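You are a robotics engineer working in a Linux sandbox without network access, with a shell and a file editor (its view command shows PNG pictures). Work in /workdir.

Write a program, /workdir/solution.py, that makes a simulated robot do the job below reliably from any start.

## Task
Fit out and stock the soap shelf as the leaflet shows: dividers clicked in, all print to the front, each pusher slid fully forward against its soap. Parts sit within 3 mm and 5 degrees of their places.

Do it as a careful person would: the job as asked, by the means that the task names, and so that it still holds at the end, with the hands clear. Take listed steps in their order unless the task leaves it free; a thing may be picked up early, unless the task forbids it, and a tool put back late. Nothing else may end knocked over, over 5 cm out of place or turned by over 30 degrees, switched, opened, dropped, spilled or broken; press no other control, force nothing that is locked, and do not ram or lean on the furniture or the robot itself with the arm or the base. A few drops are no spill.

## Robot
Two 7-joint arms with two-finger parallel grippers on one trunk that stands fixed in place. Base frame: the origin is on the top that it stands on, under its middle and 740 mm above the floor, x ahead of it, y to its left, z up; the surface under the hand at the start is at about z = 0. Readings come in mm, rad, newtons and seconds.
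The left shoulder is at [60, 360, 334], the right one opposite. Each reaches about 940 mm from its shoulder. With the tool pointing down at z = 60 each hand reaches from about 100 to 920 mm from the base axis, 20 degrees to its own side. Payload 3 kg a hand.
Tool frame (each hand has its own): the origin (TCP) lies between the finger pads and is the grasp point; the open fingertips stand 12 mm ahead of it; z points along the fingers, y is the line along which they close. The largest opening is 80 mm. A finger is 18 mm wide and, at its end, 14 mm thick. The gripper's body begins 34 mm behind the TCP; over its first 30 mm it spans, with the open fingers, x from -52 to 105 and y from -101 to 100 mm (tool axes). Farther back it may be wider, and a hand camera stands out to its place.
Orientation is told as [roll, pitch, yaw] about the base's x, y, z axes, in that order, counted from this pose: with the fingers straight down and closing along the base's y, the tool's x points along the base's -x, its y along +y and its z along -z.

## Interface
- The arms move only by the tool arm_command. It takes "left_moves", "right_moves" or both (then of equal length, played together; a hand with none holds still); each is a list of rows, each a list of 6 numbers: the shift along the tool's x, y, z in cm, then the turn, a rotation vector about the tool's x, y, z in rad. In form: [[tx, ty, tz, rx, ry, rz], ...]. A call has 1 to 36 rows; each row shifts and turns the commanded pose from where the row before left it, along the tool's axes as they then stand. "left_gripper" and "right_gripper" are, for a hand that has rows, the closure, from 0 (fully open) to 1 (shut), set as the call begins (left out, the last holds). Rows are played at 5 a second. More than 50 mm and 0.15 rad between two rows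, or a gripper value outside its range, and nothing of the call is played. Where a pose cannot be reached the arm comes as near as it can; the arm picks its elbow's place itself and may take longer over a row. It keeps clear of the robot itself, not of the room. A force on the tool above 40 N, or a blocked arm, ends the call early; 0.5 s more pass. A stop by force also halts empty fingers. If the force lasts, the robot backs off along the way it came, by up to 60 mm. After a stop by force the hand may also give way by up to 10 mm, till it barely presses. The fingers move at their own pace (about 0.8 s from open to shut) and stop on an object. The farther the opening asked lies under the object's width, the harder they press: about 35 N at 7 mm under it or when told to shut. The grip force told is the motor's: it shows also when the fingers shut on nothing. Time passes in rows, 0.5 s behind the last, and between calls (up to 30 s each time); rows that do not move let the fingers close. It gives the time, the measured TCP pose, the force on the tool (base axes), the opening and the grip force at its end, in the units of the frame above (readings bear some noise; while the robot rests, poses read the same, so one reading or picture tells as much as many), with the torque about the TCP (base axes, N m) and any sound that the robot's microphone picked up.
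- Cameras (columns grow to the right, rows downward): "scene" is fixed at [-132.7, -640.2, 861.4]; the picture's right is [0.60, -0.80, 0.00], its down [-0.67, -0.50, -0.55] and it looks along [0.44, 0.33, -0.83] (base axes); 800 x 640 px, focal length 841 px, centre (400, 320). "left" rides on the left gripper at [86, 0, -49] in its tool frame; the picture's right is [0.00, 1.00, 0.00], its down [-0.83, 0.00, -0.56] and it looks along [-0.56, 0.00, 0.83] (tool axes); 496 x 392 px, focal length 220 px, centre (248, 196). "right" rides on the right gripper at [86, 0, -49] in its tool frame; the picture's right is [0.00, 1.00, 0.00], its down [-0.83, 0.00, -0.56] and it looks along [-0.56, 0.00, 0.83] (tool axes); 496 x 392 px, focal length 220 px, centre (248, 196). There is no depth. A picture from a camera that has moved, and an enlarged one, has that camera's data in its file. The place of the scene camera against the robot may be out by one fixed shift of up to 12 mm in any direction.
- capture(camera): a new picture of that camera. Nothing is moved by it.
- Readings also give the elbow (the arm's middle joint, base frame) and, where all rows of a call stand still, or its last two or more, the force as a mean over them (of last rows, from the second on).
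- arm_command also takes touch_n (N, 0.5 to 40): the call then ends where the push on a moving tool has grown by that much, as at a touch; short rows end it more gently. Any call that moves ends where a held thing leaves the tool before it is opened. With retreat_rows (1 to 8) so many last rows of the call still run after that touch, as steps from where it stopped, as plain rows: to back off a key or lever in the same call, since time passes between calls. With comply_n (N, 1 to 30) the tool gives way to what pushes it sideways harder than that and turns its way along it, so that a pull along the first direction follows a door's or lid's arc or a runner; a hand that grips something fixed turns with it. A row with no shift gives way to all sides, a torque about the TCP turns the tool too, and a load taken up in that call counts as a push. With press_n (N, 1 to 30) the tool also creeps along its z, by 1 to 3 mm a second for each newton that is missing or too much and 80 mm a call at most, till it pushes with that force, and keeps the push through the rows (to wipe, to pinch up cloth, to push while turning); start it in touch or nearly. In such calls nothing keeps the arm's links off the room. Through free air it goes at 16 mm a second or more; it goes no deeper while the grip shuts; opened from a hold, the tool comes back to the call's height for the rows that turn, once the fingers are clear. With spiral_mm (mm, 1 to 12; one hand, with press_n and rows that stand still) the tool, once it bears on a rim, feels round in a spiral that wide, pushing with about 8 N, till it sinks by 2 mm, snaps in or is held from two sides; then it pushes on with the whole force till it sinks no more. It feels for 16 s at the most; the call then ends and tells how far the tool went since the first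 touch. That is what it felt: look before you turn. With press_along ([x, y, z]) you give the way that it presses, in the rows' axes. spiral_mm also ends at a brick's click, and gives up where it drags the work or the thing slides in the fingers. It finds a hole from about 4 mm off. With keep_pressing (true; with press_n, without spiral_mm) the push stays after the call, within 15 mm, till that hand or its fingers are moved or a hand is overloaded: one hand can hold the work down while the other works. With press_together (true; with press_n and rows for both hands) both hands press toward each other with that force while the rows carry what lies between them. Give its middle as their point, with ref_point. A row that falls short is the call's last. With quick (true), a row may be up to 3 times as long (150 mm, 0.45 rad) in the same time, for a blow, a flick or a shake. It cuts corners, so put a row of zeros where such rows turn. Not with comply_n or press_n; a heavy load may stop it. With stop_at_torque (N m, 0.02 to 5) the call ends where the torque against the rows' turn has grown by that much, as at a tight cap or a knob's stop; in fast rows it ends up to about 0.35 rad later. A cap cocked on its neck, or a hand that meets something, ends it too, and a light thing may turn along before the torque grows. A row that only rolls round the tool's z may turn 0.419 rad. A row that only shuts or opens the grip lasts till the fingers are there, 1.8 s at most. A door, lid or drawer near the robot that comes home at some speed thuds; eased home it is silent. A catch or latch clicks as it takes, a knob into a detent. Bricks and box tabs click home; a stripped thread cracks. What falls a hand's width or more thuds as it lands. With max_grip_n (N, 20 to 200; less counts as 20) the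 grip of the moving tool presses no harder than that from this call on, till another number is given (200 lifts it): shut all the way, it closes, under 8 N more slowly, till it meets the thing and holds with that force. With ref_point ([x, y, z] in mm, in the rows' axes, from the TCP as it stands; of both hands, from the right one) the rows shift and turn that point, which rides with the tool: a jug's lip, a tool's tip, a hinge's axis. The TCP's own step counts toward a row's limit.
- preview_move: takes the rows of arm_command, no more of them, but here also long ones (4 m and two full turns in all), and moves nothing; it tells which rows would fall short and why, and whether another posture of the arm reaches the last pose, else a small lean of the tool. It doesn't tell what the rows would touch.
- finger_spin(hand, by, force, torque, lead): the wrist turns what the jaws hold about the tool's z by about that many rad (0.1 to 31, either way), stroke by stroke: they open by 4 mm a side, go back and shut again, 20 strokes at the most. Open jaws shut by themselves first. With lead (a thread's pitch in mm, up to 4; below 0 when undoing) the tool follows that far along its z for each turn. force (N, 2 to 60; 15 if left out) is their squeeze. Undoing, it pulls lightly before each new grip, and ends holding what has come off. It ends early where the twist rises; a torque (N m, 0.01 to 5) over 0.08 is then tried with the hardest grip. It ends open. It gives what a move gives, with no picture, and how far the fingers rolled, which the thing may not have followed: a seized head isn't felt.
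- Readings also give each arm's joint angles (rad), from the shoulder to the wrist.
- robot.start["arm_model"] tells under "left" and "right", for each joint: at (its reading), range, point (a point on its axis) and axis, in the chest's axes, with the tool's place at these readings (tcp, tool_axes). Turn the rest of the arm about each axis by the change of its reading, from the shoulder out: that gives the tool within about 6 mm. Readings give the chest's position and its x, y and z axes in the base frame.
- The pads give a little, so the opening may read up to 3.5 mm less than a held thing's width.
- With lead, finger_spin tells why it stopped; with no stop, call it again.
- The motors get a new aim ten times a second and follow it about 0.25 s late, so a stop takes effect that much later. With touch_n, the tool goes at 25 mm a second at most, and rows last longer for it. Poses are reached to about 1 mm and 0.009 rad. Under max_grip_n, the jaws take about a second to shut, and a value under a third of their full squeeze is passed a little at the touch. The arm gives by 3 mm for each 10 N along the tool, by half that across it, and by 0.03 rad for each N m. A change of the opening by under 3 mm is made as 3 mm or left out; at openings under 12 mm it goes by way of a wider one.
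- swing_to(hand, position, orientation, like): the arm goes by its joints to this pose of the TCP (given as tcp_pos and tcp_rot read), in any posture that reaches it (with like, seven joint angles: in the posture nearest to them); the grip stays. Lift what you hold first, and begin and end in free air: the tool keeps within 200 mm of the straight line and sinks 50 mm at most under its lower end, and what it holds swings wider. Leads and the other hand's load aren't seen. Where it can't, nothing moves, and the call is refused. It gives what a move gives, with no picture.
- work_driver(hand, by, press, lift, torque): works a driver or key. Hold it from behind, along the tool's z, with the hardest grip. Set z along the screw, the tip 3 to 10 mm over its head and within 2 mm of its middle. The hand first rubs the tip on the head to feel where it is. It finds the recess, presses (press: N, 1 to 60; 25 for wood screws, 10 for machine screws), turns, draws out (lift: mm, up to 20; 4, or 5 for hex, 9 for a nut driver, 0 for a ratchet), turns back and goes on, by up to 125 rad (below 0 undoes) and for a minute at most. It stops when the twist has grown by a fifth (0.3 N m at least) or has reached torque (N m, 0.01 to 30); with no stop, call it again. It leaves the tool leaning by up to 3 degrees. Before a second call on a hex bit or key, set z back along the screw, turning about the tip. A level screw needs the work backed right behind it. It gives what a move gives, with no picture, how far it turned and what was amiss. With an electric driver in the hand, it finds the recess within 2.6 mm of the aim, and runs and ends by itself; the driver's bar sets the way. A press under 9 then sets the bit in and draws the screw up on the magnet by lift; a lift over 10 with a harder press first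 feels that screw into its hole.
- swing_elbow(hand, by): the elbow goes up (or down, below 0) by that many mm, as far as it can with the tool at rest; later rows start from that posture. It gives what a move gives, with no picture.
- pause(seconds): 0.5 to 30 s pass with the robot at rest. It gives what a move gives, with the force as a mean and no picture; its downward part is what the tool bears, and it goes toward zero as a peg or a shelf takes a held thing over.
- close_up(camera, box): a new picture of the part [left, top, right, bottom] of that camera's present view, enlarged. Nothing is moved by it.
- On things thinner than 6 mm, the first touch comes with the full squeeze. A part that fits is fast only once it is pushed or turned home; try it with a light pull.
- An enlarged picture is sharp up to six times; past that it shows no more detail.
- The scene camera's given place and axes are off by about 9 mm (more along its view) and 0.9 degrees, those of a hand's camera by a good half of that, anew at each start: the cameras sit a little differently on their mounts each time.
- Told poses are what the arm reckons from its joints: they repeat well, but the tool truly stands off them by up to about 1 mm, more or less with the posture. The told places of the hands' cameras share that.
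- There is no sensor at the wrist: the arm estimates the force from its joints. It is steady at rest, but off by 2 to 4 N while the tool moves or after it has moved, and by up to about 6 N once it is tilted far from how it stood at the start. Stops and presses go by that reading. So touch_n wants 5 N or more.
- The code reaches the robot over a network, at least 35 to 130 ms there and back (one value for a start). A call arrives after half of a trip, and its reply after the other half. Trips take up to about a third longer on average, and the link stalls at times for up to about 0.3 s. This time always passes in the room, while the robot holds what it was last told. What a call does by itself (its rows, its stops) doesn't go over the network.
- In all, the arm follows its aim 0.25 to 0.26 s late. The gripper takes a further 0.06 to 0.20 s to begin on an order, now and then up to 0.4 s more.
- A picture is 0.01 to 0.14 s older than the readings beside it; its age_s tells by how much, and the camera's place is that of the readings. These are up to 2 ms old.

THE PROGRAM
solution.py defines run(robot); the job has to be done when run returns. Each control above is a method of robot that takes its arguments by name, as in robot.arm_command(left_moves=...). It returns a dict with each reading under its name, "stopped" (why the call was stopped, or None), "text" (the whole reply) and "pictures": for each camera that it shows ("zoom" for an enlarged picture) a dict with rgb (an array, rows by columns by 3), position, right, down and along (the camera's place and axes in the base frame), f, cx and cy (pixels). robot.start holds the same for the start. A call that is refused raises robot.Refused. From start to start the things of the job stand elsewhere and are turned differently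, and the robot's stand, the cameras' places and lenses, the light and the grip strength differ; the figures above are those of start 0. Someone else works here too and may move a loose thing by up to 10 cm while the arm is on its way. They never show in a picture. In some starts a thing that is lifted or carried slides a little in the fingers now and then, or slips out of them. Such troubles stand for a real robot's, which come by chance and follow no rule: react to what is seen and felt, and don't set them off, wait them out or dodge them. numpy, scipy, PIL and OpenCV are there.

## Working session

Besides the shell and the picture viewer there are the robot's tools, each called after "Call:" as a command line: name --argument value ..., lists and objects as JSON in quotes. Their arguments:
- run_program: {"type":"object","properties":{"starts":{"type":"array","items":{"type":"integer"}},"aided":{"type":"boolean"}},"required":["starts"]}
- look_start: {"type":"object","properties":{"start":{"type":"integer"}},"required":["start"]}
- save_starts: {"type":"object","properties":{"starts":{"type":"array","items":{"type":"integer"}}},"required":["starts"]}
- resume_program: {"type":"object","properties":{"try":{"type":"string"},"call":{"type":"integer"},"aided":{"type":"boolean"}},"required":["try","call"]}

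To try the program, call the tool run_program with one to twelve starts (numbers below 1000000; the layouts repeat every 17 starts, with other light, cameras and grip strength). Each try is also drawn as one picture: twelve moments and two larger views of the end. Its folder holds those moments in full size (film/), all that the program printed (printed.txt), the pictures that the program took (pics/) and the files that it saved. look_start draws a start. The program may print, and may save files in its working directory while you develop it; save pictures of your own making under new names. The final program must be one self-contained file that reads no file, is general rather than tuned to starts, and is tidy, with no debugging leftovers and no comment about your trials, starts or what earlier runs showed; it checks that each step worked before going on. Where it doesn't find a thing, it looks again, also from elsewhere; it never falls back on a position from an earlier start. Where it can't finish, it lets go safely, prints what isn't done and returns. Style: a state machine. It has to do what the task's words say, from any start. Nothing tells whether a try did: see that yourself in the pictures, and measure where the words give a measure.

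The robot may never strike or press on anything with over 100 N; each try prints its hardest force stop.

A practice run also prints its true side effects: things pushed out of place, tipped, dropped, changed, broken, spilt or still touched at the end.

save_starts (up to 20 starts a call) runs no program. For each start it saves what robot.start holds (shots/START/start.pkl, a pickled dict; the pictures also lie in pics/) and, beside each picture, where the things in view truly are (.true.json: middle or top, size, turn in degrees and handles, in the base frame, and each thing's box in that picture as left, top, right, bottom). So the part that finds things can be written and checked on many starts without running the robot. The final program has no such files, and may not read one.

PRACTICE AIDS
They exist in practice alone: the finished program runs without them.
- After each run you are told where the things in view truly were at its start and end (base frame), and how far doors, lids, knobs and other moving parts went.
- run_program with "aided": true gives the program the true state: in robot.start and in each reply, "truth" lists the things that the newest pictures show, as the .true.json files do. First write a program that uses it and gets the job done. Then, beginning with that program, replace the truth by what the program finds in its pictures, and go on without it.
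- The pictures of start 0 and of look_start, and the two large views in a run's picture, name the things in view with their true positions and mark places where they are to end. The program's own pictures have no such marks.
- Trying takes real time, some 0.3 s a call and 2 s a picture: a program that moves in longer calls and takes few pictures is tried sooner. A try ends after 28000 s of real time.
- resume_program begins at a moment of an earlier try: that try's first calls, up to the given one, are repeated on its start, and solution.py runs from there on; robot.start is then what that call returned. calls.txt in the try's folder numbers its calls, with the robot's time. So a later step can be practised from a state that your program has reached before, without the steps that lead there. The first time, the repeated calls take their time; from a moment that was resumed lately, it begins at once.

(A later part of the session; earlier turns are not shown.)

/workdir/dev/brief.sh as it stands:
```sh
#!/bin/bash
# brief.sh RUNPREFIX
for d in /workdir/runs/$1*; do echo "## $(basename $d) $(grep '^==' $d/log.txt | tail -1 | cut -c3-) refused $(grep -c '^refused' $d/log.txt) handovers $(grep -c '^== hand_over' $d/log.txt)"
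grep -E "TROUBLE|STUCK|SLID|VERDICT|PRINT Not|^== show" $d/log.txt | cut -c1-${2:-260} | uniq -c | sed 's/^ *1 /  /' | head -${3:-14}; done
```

Call:
run_program --starts '[108,109,110,111,112,113,114,123]' --aided true

```text
start 108: the program ran to its end; ended at 1944 s after 1231 calls; force stops 0; side effects: none; picture: runs/048_start108/film.png
truly, at the start (base frame, mm): front stop middle [258.0, -587.0, 27.0], turned -77.0 degrees; rose soap ticket middle [180.0, -604.0, 21.0], turned -77.0 degrees; rose soap box middle [319.0, 261.0, 44.0], turned -134.0 degrees; rose soap box middle [207.0, -23.0, 44.0], turned -14.0 degrees; front stop middle [297.0, -578.0, 27.0], turned -77.0 degrees; lemon soap ticket middle [219.0, -595.0, 21.0], turned -77.0 degrees; lemon soap box middle [252.0, 128.0, 44.0], turned 11.0 degrees; lemon soap box middle [484.0, -8.0, 44.0], turned -103.0 degrees; front stop middle [336.0, -569.0, 27.0], turned -77.0 degrees; ocean soap ticket middle [141.0, -613.0, 21.0], turned -77.0 degrees; offer sign middle [376.0, 111.0, 82.0], turned -85.0 degrees; divider middle [309.0, -376.0, 30.0], turned -91.0 degrees; divider middle [309.0, -412.0, 30.0], turned -91.0 degrees; divider middle [309.0, -448.0, 30.0], turned -91.0 degrees; divider middle [308.0, -484.0, 30.0], turned -91.0 degrees; leaflet middle [562.0, -333.0, 133.0], turned -92.0 degrees
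truly, at the end (base frame, mm): front stop middle [223.0, -265.0, 35.0], turned -90.0 degrees; rose soap box middle [276.0, -134.0, 60.0], turned -90.0 degrees; lemon soap ticket middle [185.0, -200.0, 29.0], turned -90.0 degrees; lemon soap box middle [276.0, -201.0, 60.0], turned -90.0 degrees; lemon soap box middle [244.0, -201.0, 60.0], turned -90.0 degrees; ocean soap ticket middle [184.0, -266.0, 29.0], turned -90.0 degrees; ocean soap box middle [276.0, -266.0, 60.0], turned -90.0 degrees; ocean soap box middle [244.0, -265.0, 60.0], turned -90.0 degrees; offer sign middle [379.0, -201.0, 89.0], turned -90.0 degrees; divider middle [300.0, -101.0, 38.0], turned -90.0 degrees; divider middle [300.0, -299.0, 38.0], turned -90.0 degrees; divider middle [300.0, -167.0, 38.0], turned -90.0 degrees; divider middle [300.0, -233.0, 38.0], turned -90.0 degrees; ticket holder middle [237.0, -591.0, 8.0], turned -78.0 degrees; divider holder middle [309.0, -431.0, 6.0], turned -91.0 degrees
truly, parts that move: middle pusher slides from 0 (shut) to 118 (open) mm: 0 at the start, 0 to 0 on the way, 0 at the end; left pusher slides from 0 (shut) to 118 (open) mm: 0 at the start, 0 to 58 on the way, 58 at the end; right pusher slides from 0 (shut) to 118 (open) mm: 0 at the start, 0 to 0 on the way, 0 at the end
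the front stop is not to be found
Not done: front stop

start 109: the program ran to its end; ended at 1256 s after 856 calls; force stops 0; side effects: none; picture: runs/048_start109/film.png
truly, at the start (base frame, mm): front stop middle [278.0, -553.0, 27.0], turned -97.0 degrees; rose soap ticket middle [199.0, -543.0, 21.0], turned -97.0 degrees; rose soap box middle [144.0, 23.0, 44.0], turned 22.0 degrees; rose soap box middle [200.0, 261.0, 44.0], turned -11.0 degrees; front stop middle [318.0, -558.0, 27.0], turned -97.0 degrees; lemon soap ticket middle [239.0, -548.0, 21.0], turned -97.0 degrees; lemon soap box middle [470.0, 63.0, 44.0], turned -62.0 degrees; front stop middle [358.0, -563.0, 27.0], turned -97.0 degrees; ocean soap ticket middle [159.0, -538.0, 21.0], turned -97.0 degrees; ocean soap box middle [156.0, -52.0, 44.0], turned 146.0 degrees; ocean soap box middle [159.0, 126.0, 44.0], turned -42.0 degrees; offer sign middle [385.0, 199.0, 82.0], turned -102.0 degrees; divider middle [368.0, -336.0, 30.0], turned -86.0 degrees; divider middle [370.0, -372.0, 30.0], turned -86.0 degrees; divider middle [372.0, -408.0, 30.0], turned -86.0 degrees; divider middle [374.0, -444.0, 30.0], turned -86.0 degrees
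truly, at the end (base frame, mm): front stop middle [272.0, -215.0, 35.0], turned -89.0 degrees; rose soap ticket middle [233.0, -84.0, 29.0], turned -89.0 degrees; rose soap box middle [325.0, -83.0, 60.0], turned -90.0 degrees; rose soap box middle [293.0, -84.0, 60.0], turned -90.0 degrees; front stop middle [272.0, -84.0, 35.0], turned -89.0 degrees; lemon soap ticket middle [234.0, -150.0, 29.0], turned -90.0 degrees; lemon soap box middle [325.0, -150.0, 60.0], turned -90.0 degrees; lemon soap box middle [293.0, -150.0, 60.0], turned -90.0 degrees; front stop middle [273.0, -150.0, 35.0], turned -90.0 degrees; ocean soap ticket middle [234.0, -216.0, 29.0], turned -89.0 degrees; ocean soap box middle [294.0, -216.0, 60.0], turned -90.0 degrees; ocean soap box middle [326.0, -217.0, 60.0], turned -90.0 degrees; offer sign middle [434.0, -149.0, 90.0], turned -90.0 degrees; divider middle [350.0, -249.0, 38.0], turned -90.0 degrees; divider middle [349.0, -183.0, 38.0], turned -90.0 degrees; divider middle [349.0, -117.0, 38.0], turned -90.0 degrees
The shelf is fitted out and stocked.

start 110: the program ran to its end; ended at 1693 s after 1153 calls; force stops 0; side effects: none; picture: runs/048_start110/film.png
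truly, at the start (base frame, mm): front stop middle [379.0, -422.0, 27.0], turned -89.0 degrees; rose soap ticket middle [299.0, -424.0, 21.0], turned -89.0 degrees; rose soap box middle [338.0, 454.0, 44.0], turned -42.0 degrees; rose soap box middle [498.0, -61.0, 44.0], turned 86.0 degrees; front stop middle [419.0, -421.0, 27.0], turned -89.0 degrees; lemon soap ticket middle [339.0, -423.0, 21.0], turned -89.0 degrees; lemon soap box middle [235.0, 368.0, 44.0], turned 43.0 degrees; lemon soap box middle [156.0, 145.0, 44.0], turned 4.0 degrees; front stop middle [459.0, -420.0, 27.0], turned -89.0 degrees; ocean soap ticket middle [259.0, -424.0, 21.0], turned -89.0 degrees; ocean soap box middle [239.0, 240.0, 44.0], turned 87.0 degrees; ocean soap box middle [321.0, 227.0, 44.0], turned 144.0 degrees; offer sign middle [467.0, 196.0, 82.0], turned -119.0 degrees; divider middle [323.0, -215.0, 30.0], turned -81.0 degrees; divider middle [329.0, -250.0, 30.0], turned -81.0 degrees; divider middle [334.0, -286.0, 30.0], turned -81.0 degrees
truly, at the end (base frame, mm): front stop middle [273.0, 16.0, 35.0], turned -90.0 degrees; rose soap ticket middle [234.0, 17.0, 29.0], turned -90.0 degrees; rose soap box middle [294.0, 15.0, 60.0], turned -90.0 degrees; rose soap box middle [326.0, 16.0, 60.0], turned -90.0 degrees; front stop middle [271.0, -50.0, 35.0], turned -90.0 degrees; lemon soap ticket middle [234.0, -49.0, 29.0], turned -90.0 degrees; lemon soap box middle [326.0, -51.0, 60.0], turned -90.0 degrees; lemon soap box middle [294.0, -49.0, 60.0], turned -90.0 degrees; front stop middle [273.0, -115.0, 35.0], turned -90.0 degrees; ocean soap ticket middle [234.0, -116.0, 29.0], turned -90.0 degrees; ocean soap box middle [326.0, -115.0, 60.0], turned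 -90.0 degrees; ocean soap box middle [294.0, -115.0, 60.0], turned -90.0 degrees; offer sign middle [432.0, -49.0, 90.0], turned -90.0 degrees; divider middle [350.0, -149.0, 38.0], turned -90.0 degrees; divider middle [350.0, -83.0, 38.0], turned -90.0 degrees; divider middle [350.0, -17.0, 38.0], turned -90.0 degrees
The shelf is fitted out and stocked.

start 111: the program ran to its end; ended at 1409 s after 938 calls; force stops 0; side effects: none; picture: runs/048_start111/film.png
truly, at the start (base frame, mm): front stop middle [280.0, -240.0, 27.0], turned -80.0 degrees; rose soap ticket middle [201.0, -254.0, 21.0], turned -80.0 degrees; rose soap box middle [309.0, 506.0, 44.0], turned 52.0 degrees; rose soap box middle [421.0, 637.0, 44.0], turned 46.0 degrees; front stop middle [320.0, -234.0, 27.0], turned -80.0 degrees; lemon soap ticket middle [241.0, -247.0, 21.0], turned -80.0 degrees; lemon soap box middle [234.0, 353.0, 44.0], turned 85.0 degrees; lemon soap box middle [353.0, 316.0, 44.0], turned -43.0 degrees; front stop middle [359.0, -227.0, 27.0], turned -80.0 degrees; ocean soap ticket middle [162.0, -260.0, 21.0], turned -80.0 degrees; ocean soap box middle [601.0, 336.0, 44.0], turned -172.0 degrees; ocean soap box middle [306.0, 419.0, 44.0], turned -126.0 degrees; offer sign middle [449.0, 393.0, 82.0], turned -82.0 degrees; divider middle [352.0, -17.0, 30.0], turned -96.0 degrees; divider middle [348.0, -53.0, 30.0], turned -96.0 degrees; divider middle [345.0, -89.0, 30.0], turned -96.0 degrees
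truly, at the end (base frame, mm): front stop middle [272.0, 85.0, 35.0], turned -90.0 degrees; rose soap ticket middle [233.0, 216.0, 29.0], turned -90.0 degrees; rose soap box middle [326.0, 218.0, 60.0], turned -90.0 degrees; rose soap box middle [294.0, 216.0, 60.0], turned -90.0 degrees; front stop middle [271.0, 150.0, 35.0], turned -90.0 degrees; lemon soap ticket middle [234.0, 151.0, 29.0], turned -89.0 degrees; lemon soap box middle [325.0, 150.0, 60.0], turned -90.0 degrees; lemon soap box middle [293.0, 150.0, 60.0], turned -90.0 degrees; front stop middle [271.0, 216.0, 35.0], turned -90.0 degrees; ocean soap ticket middle [233.0, 84.0, 29.0], turned -90.0 degrees; ocean soap box middle [325.0, 84.0, 60.0], turned -90.0 degrees; ocean soap box middle [293.0, 85.0, 60.0], turned -90.0 degrees; offer sign middle [431.0, 149.0, 90.0], turned -90.0 degrees; divider middle [349.0, 51.0, 38.0], turned -90.0 degrees; divider middle [349.0, 117.0, 38.0], turned -90.0 degrees; divider middle [349.0, 183.0, 38.0], turned -90.0 degrees
The shelf is fitted out and stocked.

start 112: the program ran to its end; ended at 1540 s after 1048 calls; force stops 0; side effects: none; picture: runs/048_start112/film.png
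truly, at the start (base frame, mm): front stop middle [337.0, -363.0, 27.0], turned -85.0 degrees; rose soap ticket middle [257.0, -370.0, 21.0], turned -85.0 degrees; rose soap box middle [215.0, 258.0, 44.0], turned 117.0 degrees; rose soap box middle [213.0, 384.0, 44.0], turned -98.0 degrees; front stop middle [377.0, -359.0, 27.0], turned -85.0 degrees; lemon soap ticket middle [297.0, -366.0, 21.0], turned -85.0 degrees; lemon soap box middle [485.0, -23.0, 44.0], turned 64.0 degrees; lemon soap box middle [286.0, 362.0, 44.0], turned 121.0 degrees; front stop middle [417.0, -356.0, 27.0], turned -85.0 degrees; ocean soap ticket middle [217.0, -373.0, 21.0], turned -85.0 degrees; ocean soap box middle [298.0, 233.0, 44.0], turned 28.0 degrees; ocean soap box middle [517.0, 426.0, 44.0], turned -26.0 degrees; offer sign middle [425.0, 375.0, 82.0], turned -99.0 degrees; divider middle [229.0, -129.0, 30.0], turned -89.0 degrees; divider middle [230.0, -165.0, 30.0], turned -89.0 degrees; divider middle [231.0, -201.0, 30.0], turned -89.0 degrees
truly, at the end (base frame, mm): front stop middle [267.0, 122.0, 35.0], turned -89.0 degrees; rose soap ticket middle [229.0, 121.0, 29.0], turned -90.0 degrees; rose soap box middle [289.0, 122.0, 60.0], turned -90.0 degrees; rose soap box middle [321.0, 122.0, 60.0], turned -90.0 degrees; front stop middle [267.0, 56.0, 35.0], turned -90.0 degrees; lemon soap ticket middle [230.0, 56.0, 29.0], turned -90.0 degrees; lemon soap box middle [321.0, 58.0, 60.0], turned -90.0 degrees; lemon soap box middle [289.0, 57.0, 60.0], turned -90.0 degrees; front stop middle [269.0, -10.0, 35.0], turned -89.0 degrees; ocean soap ticket middle [230.0, -10.0, 29.0], turned -89.0 degrees; ocean soap box middle [322.0, -10.0, 60.0], turned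 -90.0 degrees; ocean soap box middle [290.0, -10.0, 60.0], turned -90.0 degrees; offer sign middle [429.0, 57.0, 90.0], turned -90.0 degrees; divider middle [346.0, -42.0, 38.0], turned -90.0 degrees; divider middle [345.0, 24.0, 38.0], turned -90.0 degrees; divider middle [345.0, 90.0, 38.0], turned -90.0 degrees
The shelf is fitted out and stocked.

start 113: the program ran to its end; ended at 1517 s after 1027 calls; force stops 0; side effects: none; picture: runs/048_start113/film.png
truly, at the start (base frame, mm): front stop middle [336.0, -451.0, 27.0], turned -73.0 degrees; rose soap ticket middle [260.0, -474.0, 21.0], turned -73.0 degrees; rose soap box middle [69.0, 210.0, 44.0], turned -87.0 degrees; rose soap box middle [608.0, 273.0, 44.0], turned -175.0 degrees; front stop middle [375.0, -439.0, 27.0], turned -73.0 degrees; lemon soap ticket middle [298.0, -462.0, 21.0], turned -73.0 degrees; lemon soap box middle [328.0, 134.0, 44.0], turned -165.0 degrees; lemon soap box middle [535.0, 193.0, 44.0], turned -83.0 degrees; front stop middle [413.0, -428.0, 27.0], turned -73.0 degrees; ocean soap ticket middle [221.0, -485.0, 21.0], turned -73.0 degrees; ocean soap box middle [206.0, 174.0, 44.0], turned 156.0 degrees; ocean soap box middle [290.0, 438.0, 44.0], turned -69.0 degrees; offer sign middle [429.0, 249.0, 82.0], turned -89.0 degrees; divider middle [330.0, -231.0, 30.0], turned -96.0 degrees; divider middle [326.0, -266.0, 30.0], turned -96.0 degrees; divider middle [322.0, -302.0, 30.0], turned -96.0 degrees
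truly, at the end (base frame, mm): front stop middle [272.0, -50.0, 35.0], turned -90.0 degrees; rose soap ticket middle [234.0, 16.0, 29.0], turned -90.0 degrees; rose soap box middle [325.0, 17.0, 60.0], turned -90.0 degrees; rose soap box middle [293.0, 17.0, 60.0], turned -90.0 degrees; front stop middle [272.0, 16.0, 35.0], turned -90.0 degrees; lemon soap ticket middle [233.0, -50.0, 29.0], turned -90.0 degrees; lemon soap box middle [293.0, -50.0, 60.0], turned -90.0 degrees; lemon soap box middle [325.0, -50.0, 60.0], turned -90.0 degrees; front stop middle [272.0, -115.0, 35.0], turned -89.0 degrees; ocean soap ticket middle [234.0, -116.0, 29.0], turned -90.0 degrees; ocean soap box middle [293.0, -115.0, 60.0], turned -90.0 degrees; ocean soap box middle [325.0, -116.0, 60.0], turned -90.0 degrees; offer sign middle [434.0, -50.0, 90.0], turned -90.0 degrees; divider middle [349.0, -149.0, 38.0], turned -90.0 degrees; divider middle [349.0, -83.0, 38.0], turned -90.0 degrees; divider middle [349.0, -17.0, 38.0], turned -90.0 degrees
The shelf is fitted out and stocked.

start 114: the program ran to its end; ended at 1372 s after 919 calls; force stops 1, the hardest at 40 N; side effects: none; picture: runs/048_start114/film.png
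truly, at the start (base frame, mm): front stop middle [320.0, -568.0, 27.0], turned -103.0 degrees; rose soap ticket middle [242.0, -550.0, 21.0], turned -103.0 degrees; rose soap box middle [567.0, 177.0, 44.0], turned 30.0 degrees; rose soap box middle [279.0, 89.0, 44.0], turned 62.0 degrees; front stop middle [359.0, -577.0, 27.0], turned -103.0 degrees; lemon soap ticket middle [281.0, -559.0, 21.0], turned -103.0 degrees; lemon soap box middle [113.0, 177.0, 44.0], turned -11.0 degrees; lemon soap box middle [482.0, 75.0, 44.0], turned 3.0 degrees; front stop middle [398.0, -586.0, 27.0], turned -103.0 degrees; ocean soap ticket middle [203.0, -541.0, 21.0], turned -103.0 degrees; ocean soap box middle [291.0, 342.0, 44.0], turned -10.0 degrees; ocean soap box middle [197.0, 8.0, 44.0], turned -18.0 degrees; offer sign middle [428.0, 172.0, 82.0], turned -91.0 degrees; divider middle [292.0, -318.0, 30.0], turned -102.0 degrees; divider middle [284.0, -353.0, 30.0], turned -102.0 degrees; divider middle [276.0, -388.0, 30.0], turned -102.0 degrees
truly, at the end (base frame, mm): front stop middle [273.0, -84.0, 35.0], turned -90.0 degrees; rose soap ticket middle [233.0, -85.0, 29.0], turned -89.0 degrees; rose soap box middle [326.0, -83.0, 60.0], turned -90.0 degrees; rose soap box middle [294.0, -84.0, 60.0], turned -90.0 degrees; front stop middle [271.0, -215.0, 35.0], turned -90.0 degrees; lemon soap ticket middle [234.0, -149.0, 29.0], turned -90.0 degrees; lemon soap box middle [326.0, -150.0, 60.0], turned -90.0 degrees; lemon soap box middle [294.0, -150.0, 60.0], turned -90.0 degrees; front stop middle [271.0, -150.0, 35.0], turned -90.0 degrees; ocean soap ticket middle [233.0, -216.0, 29.0], turned -90.0 degrees; ocean soap box middle [294.0, -215.0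, 60.0], turned -90.0 degrees; ocean soap box middle [326.0, -216.0, 60.0], turned -90.0 degrees; offer sign middle [434.0, -150.0, 90.0], turned -90.0 degrees; divider middle [350.0, -183.0, 38.0], turned -90.0 degrees; divider middle [350.0, -51.0, 38.0], turned -90.0 degrees; divider middle [350.0, -117.0, 38.0], turned -90.0 degrees
The shelf is fitted out and stocked.

start 123: the program ran to its end; ended at 1714 s after 1094 calls; force stops 0; side effects: ps ticket yellow on the floor; picture: runs/048_start123/film.png
truly, at the start (base frame, mm): front stop middle [273.0, -568.0, 27.0], turned -94.0 degrees; rose soap ticket middle [193.0, -563.0, 21.0], turned -94.0 degrees; rose soap box middle [94.0, -22.0, 44.0], turned -69.0 degrees; rose soap box middle [448.0, -151.0, 44.0], turned 131.0 degrees; front stop middle [313.0, -571.0, 27.0], turned -94.0 degrees; lemon soap ticket middle [233.0, -566.0, 21.0], turned -94.0 degrees; lemon soap box middle [282.0, 248.0, 44.0], turned 13.0 degrees; front stop middle [353.0, -574.0, 27.0], turned -94.0 degrees; ocean soap ticket middle [153.0, -560.0, 21.0], turned -94.0 degrees; ocean soap box middle [410.0, 244.0, 44.0], turned 101.0 degrees; offer sign middle [423.0, 81.0, 82.0], turned -97.0 degrees; divider middle [343.0, -366.0, 30.0], turned -99.0 degrees; divider middle [338.0, -401.0, 30.0], turned -99.0 degrees; divider middle [332.0, -437.0, 30.0], turned -99.0 degrees; divider middle [327.0, -472.0, 30.0], turned -99.0 degrees; leaflet middle [600.0, -186.0, 133.0], turned -93.0 degrees
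truly, at the end (base frame, mm): rose soap box middle [276.0, -134.0, 60.0], turned -90.0 degrees; rose soap box middle [244.0, -134.0, 60.0], turned -90.0 degrees; lemon soap box middle [244.0, -200.0, 60.0], turned -90.0 degrees; lemon soap box middle [276.0, -200.0, 60.0], turned -90.0 degrees; ocean soap box middle [277.0, -266.0, 60.0], turned -90.0 degrees; ocean soap box middle [245.0, -267.0, 60.0], turned -90.0 degrees; offer sign middle [423.0, 81.0, 82.0], turned -97.0 degrees; divider middle [300.0, -101.0, 38.0], turned -90.0 degrees; divider middle [301.0, -299.0, 38.0], turned -90.0 degrees; divider middle [300.0, -233.0, 38.0], turned -90.0 degrees; divider middle [300.0, -167.0, 38.0], turned -90.0 degrees; ticket holder middle [253.0, -567.0, 8.0], turned -95.0 degrees
truly, parts that move: left pusher slides from 0 (shut) to 118 (open) mm: 0 at the start, 0 to 58 on the way, 58 at the end; middle pusher slides from 0 (shut) to 118 (open) mm: 0 at the start, 0 to 0 on the way, 0 at the end; right pusher slides from 0 (shut) to 118 (open) mm: 0 at the start, 0 to 0 on the way, 0 at the end
the lemon ticket is not to be found
Not done: lemon ticket, sign
```

```bash
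cd /workdir && dev/brief.sh 048 200 9; grep -a -n "TROUBLE the lemon ticket has slipped" -B14 runs/048_start123/log.txt | cut -c1-170 | tail -18
```

```text
## 048_start108  report  call 1229 t=1943 real=1449 refused 5 handovers 9
      2    SLID
  TROUBLE the front stop did not go all the way in
      2    SLID
  TROUBLE the shelf is not where it was
  STUCK the front stop is not to be found
  PRINT Not done: front stop
  VERDICT ['front stop ?', 'front stop ?', 'rose ticket ?', 'lemon ticket [ 1.7 -0.4  0.5] tilt 4 yaw 1', 'sign [-3.4  1.  -0.5] tilt 3 yaw 1']
## 048_start109  report  call 854 t=1256 real=971 refused 8 handovers 2
      2    SLID
  VERDICT ['divider ?']
## 048_start110  report  call 1151 t=1693 real=1228 refused 7 handovers 1
  TROUBLE the left arm finds no way to its rest
     SLID
  TROUBLE the ocean soap has slipped out of the right hand
     SLID
  TROUBLE the rose ticket did not go all the way in
     SLID
  TROUBLE the rose ticket did not go all the way in
  TROUBLE the rose ticket has slipped out of the right hand
  == show  call 845 t=1234 real=984
## 048_start111  report  call 936 t=1409 real=1079 refused 2 handovers 4
      2    SLID
  TROUBLE the sign is not where it was
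  VERDICT ['divider ?', 'front stop [-2.1 -0.4  0. ] tilt 4 yaw 0', 'front stop [-1.7 -0.4  0. ] tilt 4 yaw 0']
## 048_start112  report  call 1046 t=1540 real=1122 refused 3 handovers 4
  TROUBLE the divider did not go in
      3    SLID
  TROUBLE the rose soap did not go all the way in
  VERDICT ['divider ?']
## 048_start113  report  call 1025 t=1517 real=1101 refused 4 handovers 0
  TROUBLE the shelf is not where it was
  VERDICT ['divider ?']
## 048_start114  report  call 917 t=1372 real=1040 refused 6 handovers 0
  VERDICT ['divider ?', 'front stop [-1.9 -0.6  0. ] tilt 4 yaw 0', 'front stop [-1.8  0.4  0. ] tilt 4 yaw 0']
## 048_start123  report  call 1092 t=1714 real=1329 refused 2 handovers 10
  TROUBLE the lemon ticket has slipped out of the left hand
  STUCK the lemon ticket is not to be found
  PRINT Not done: lemon ticket, sign
  VERDICT ['front stop ?', 'front stop ?', 'front stop ?', 'rose ticket ?', 'lemon ticket ?', 'sign ?']
823-   closed 32.2 [ 0.2 -4.2  2.9] [-0.2   0.39 -0.1  -0.    0.    0.  ]
824-    glide l [420.7 262.8 356.2] err [-0.1  0.3 -0.2] [0. 0. 0.] F [-2.  1.  1.] w 59.1  
825-== hold  call 919 t=1488 real=1204
826-   TRUE lemon ticket d [-2.6  0.9  0.1] tilt 29 believed 28.6 OFF
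827-   fit 147 held lemon ticket sup 0.99 n 213 d [-1.01  0.45 -0.72] [ 2.5  0.9 -4. ]
828-  onward [('left', 'Z/Y o4 l-10 a6', 5, 113)]
829-== hand_over  call 920 t=1488 real=1207
830-   meetings 16 [3.7, 3.9, 3.2, 3.5, 2.8, 3.4, 5.4, 4.4, 4.5, 5.9, 4.7, 6.8]
831-   fit 148 offered lemon ticket sup 0.98 n 177 d [-2.47 -0.67  2.46] [  3.8  -0.4 -10. ]
832-    glide l [240.5 131.9 423.3] err [-0.1 -0.4  0.2] [1. 5. 4.] F [-1. -1.  2.] w 68.1  
833-   fit 149 offered lemon ticket sup 1.00 n 196 d [-0.13  0.65  0.17] [ 0.2 -5.1 -1.6]
834-    glide l [261.5 142.  381.5] err [-0.8  0.3  0.4] [ 0.  3. -2.] F [-0. -1.  0.] w 68.1  
835-    glide l [266.8 144.3 370.9] err [ 0.3  0.2 -0.3] [-6. -4. -2.] F [-0. -0.  0.] w 68.1 {'touch_n': 7} 
836-   closed 51.1 [-0.3 -0.4  0.3] [-0.03  0.12  0.56  0.   -0.01 -0.  ]
837:TROUBLE the lemon ticket has slipped out of the left hand
```

```bash
cd /workdir && grep -a -n "== inspect" -A45 runs/048_start108/log.txt | grep -a -v "swing\|paint" | cut -c1-150 | head -40
```

```text
(no output)
```

```bash
cd /workdir; ls; wc -l src/*.py; grep -n "TABLE" src/*.py
```

```text
build.py
c1.py
c2.py
c3.py
c4.py
dev
e1.py
e2.py
e3.py
k1.py
k2.py
kin.py
lib0.py
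m1.py
m2.py
met.py
mont.py
pics
runs
shots
solution.py
src
start0
v
    18 src/00_head.py
   127 src/10_geometry.py
   118 src/20_chain.py
   236 src/30_shapes.py
   416 src/40_vision.py
   142 src/45_fallen.py
   305 src/50_arms.py
   301 src/60_scene.py
   323 src/65_plans.py
   111 src/68_crew.py
   571 src/70_job.py
     5 src/90_run.py
  2673 total
src/30_shapes.py:157:TABLE = frame(), (-60, WALL_X, -600, 600, -50, 0)
src/40_vision.py:5:TABLE_TINT = np.array([0.08, -0.2, 0.0], np.float32)
src/40_vision.py:97:        return np.float16(log_colours(self.rgb) - self.camera.table + TABLE_TINT)
src/45_fallen.py:47:                          & (view.render([TABLE])[1] == 0))
src/45_fallen.py:73:        grid = grid[Solids([TABLE]).distance(grid * (1, 1, 0)) < 10]
src/45_fallen.py:130:        solids = Solids([TABLE] + list(itertools.compress(self.blocks, near)))
src/70_job.py:5:WHOLE_TABLE = (0, 720, -720, 720, 3.0)
src/70_job.py:53:        if not all(thing.stands() or self.scene.find(thing, self.views, Ground(*WHOLE_TABLE))
src/70_job.py:78:        scene, ground = self.scene, Ground(*WHOLE_TABLE)
```

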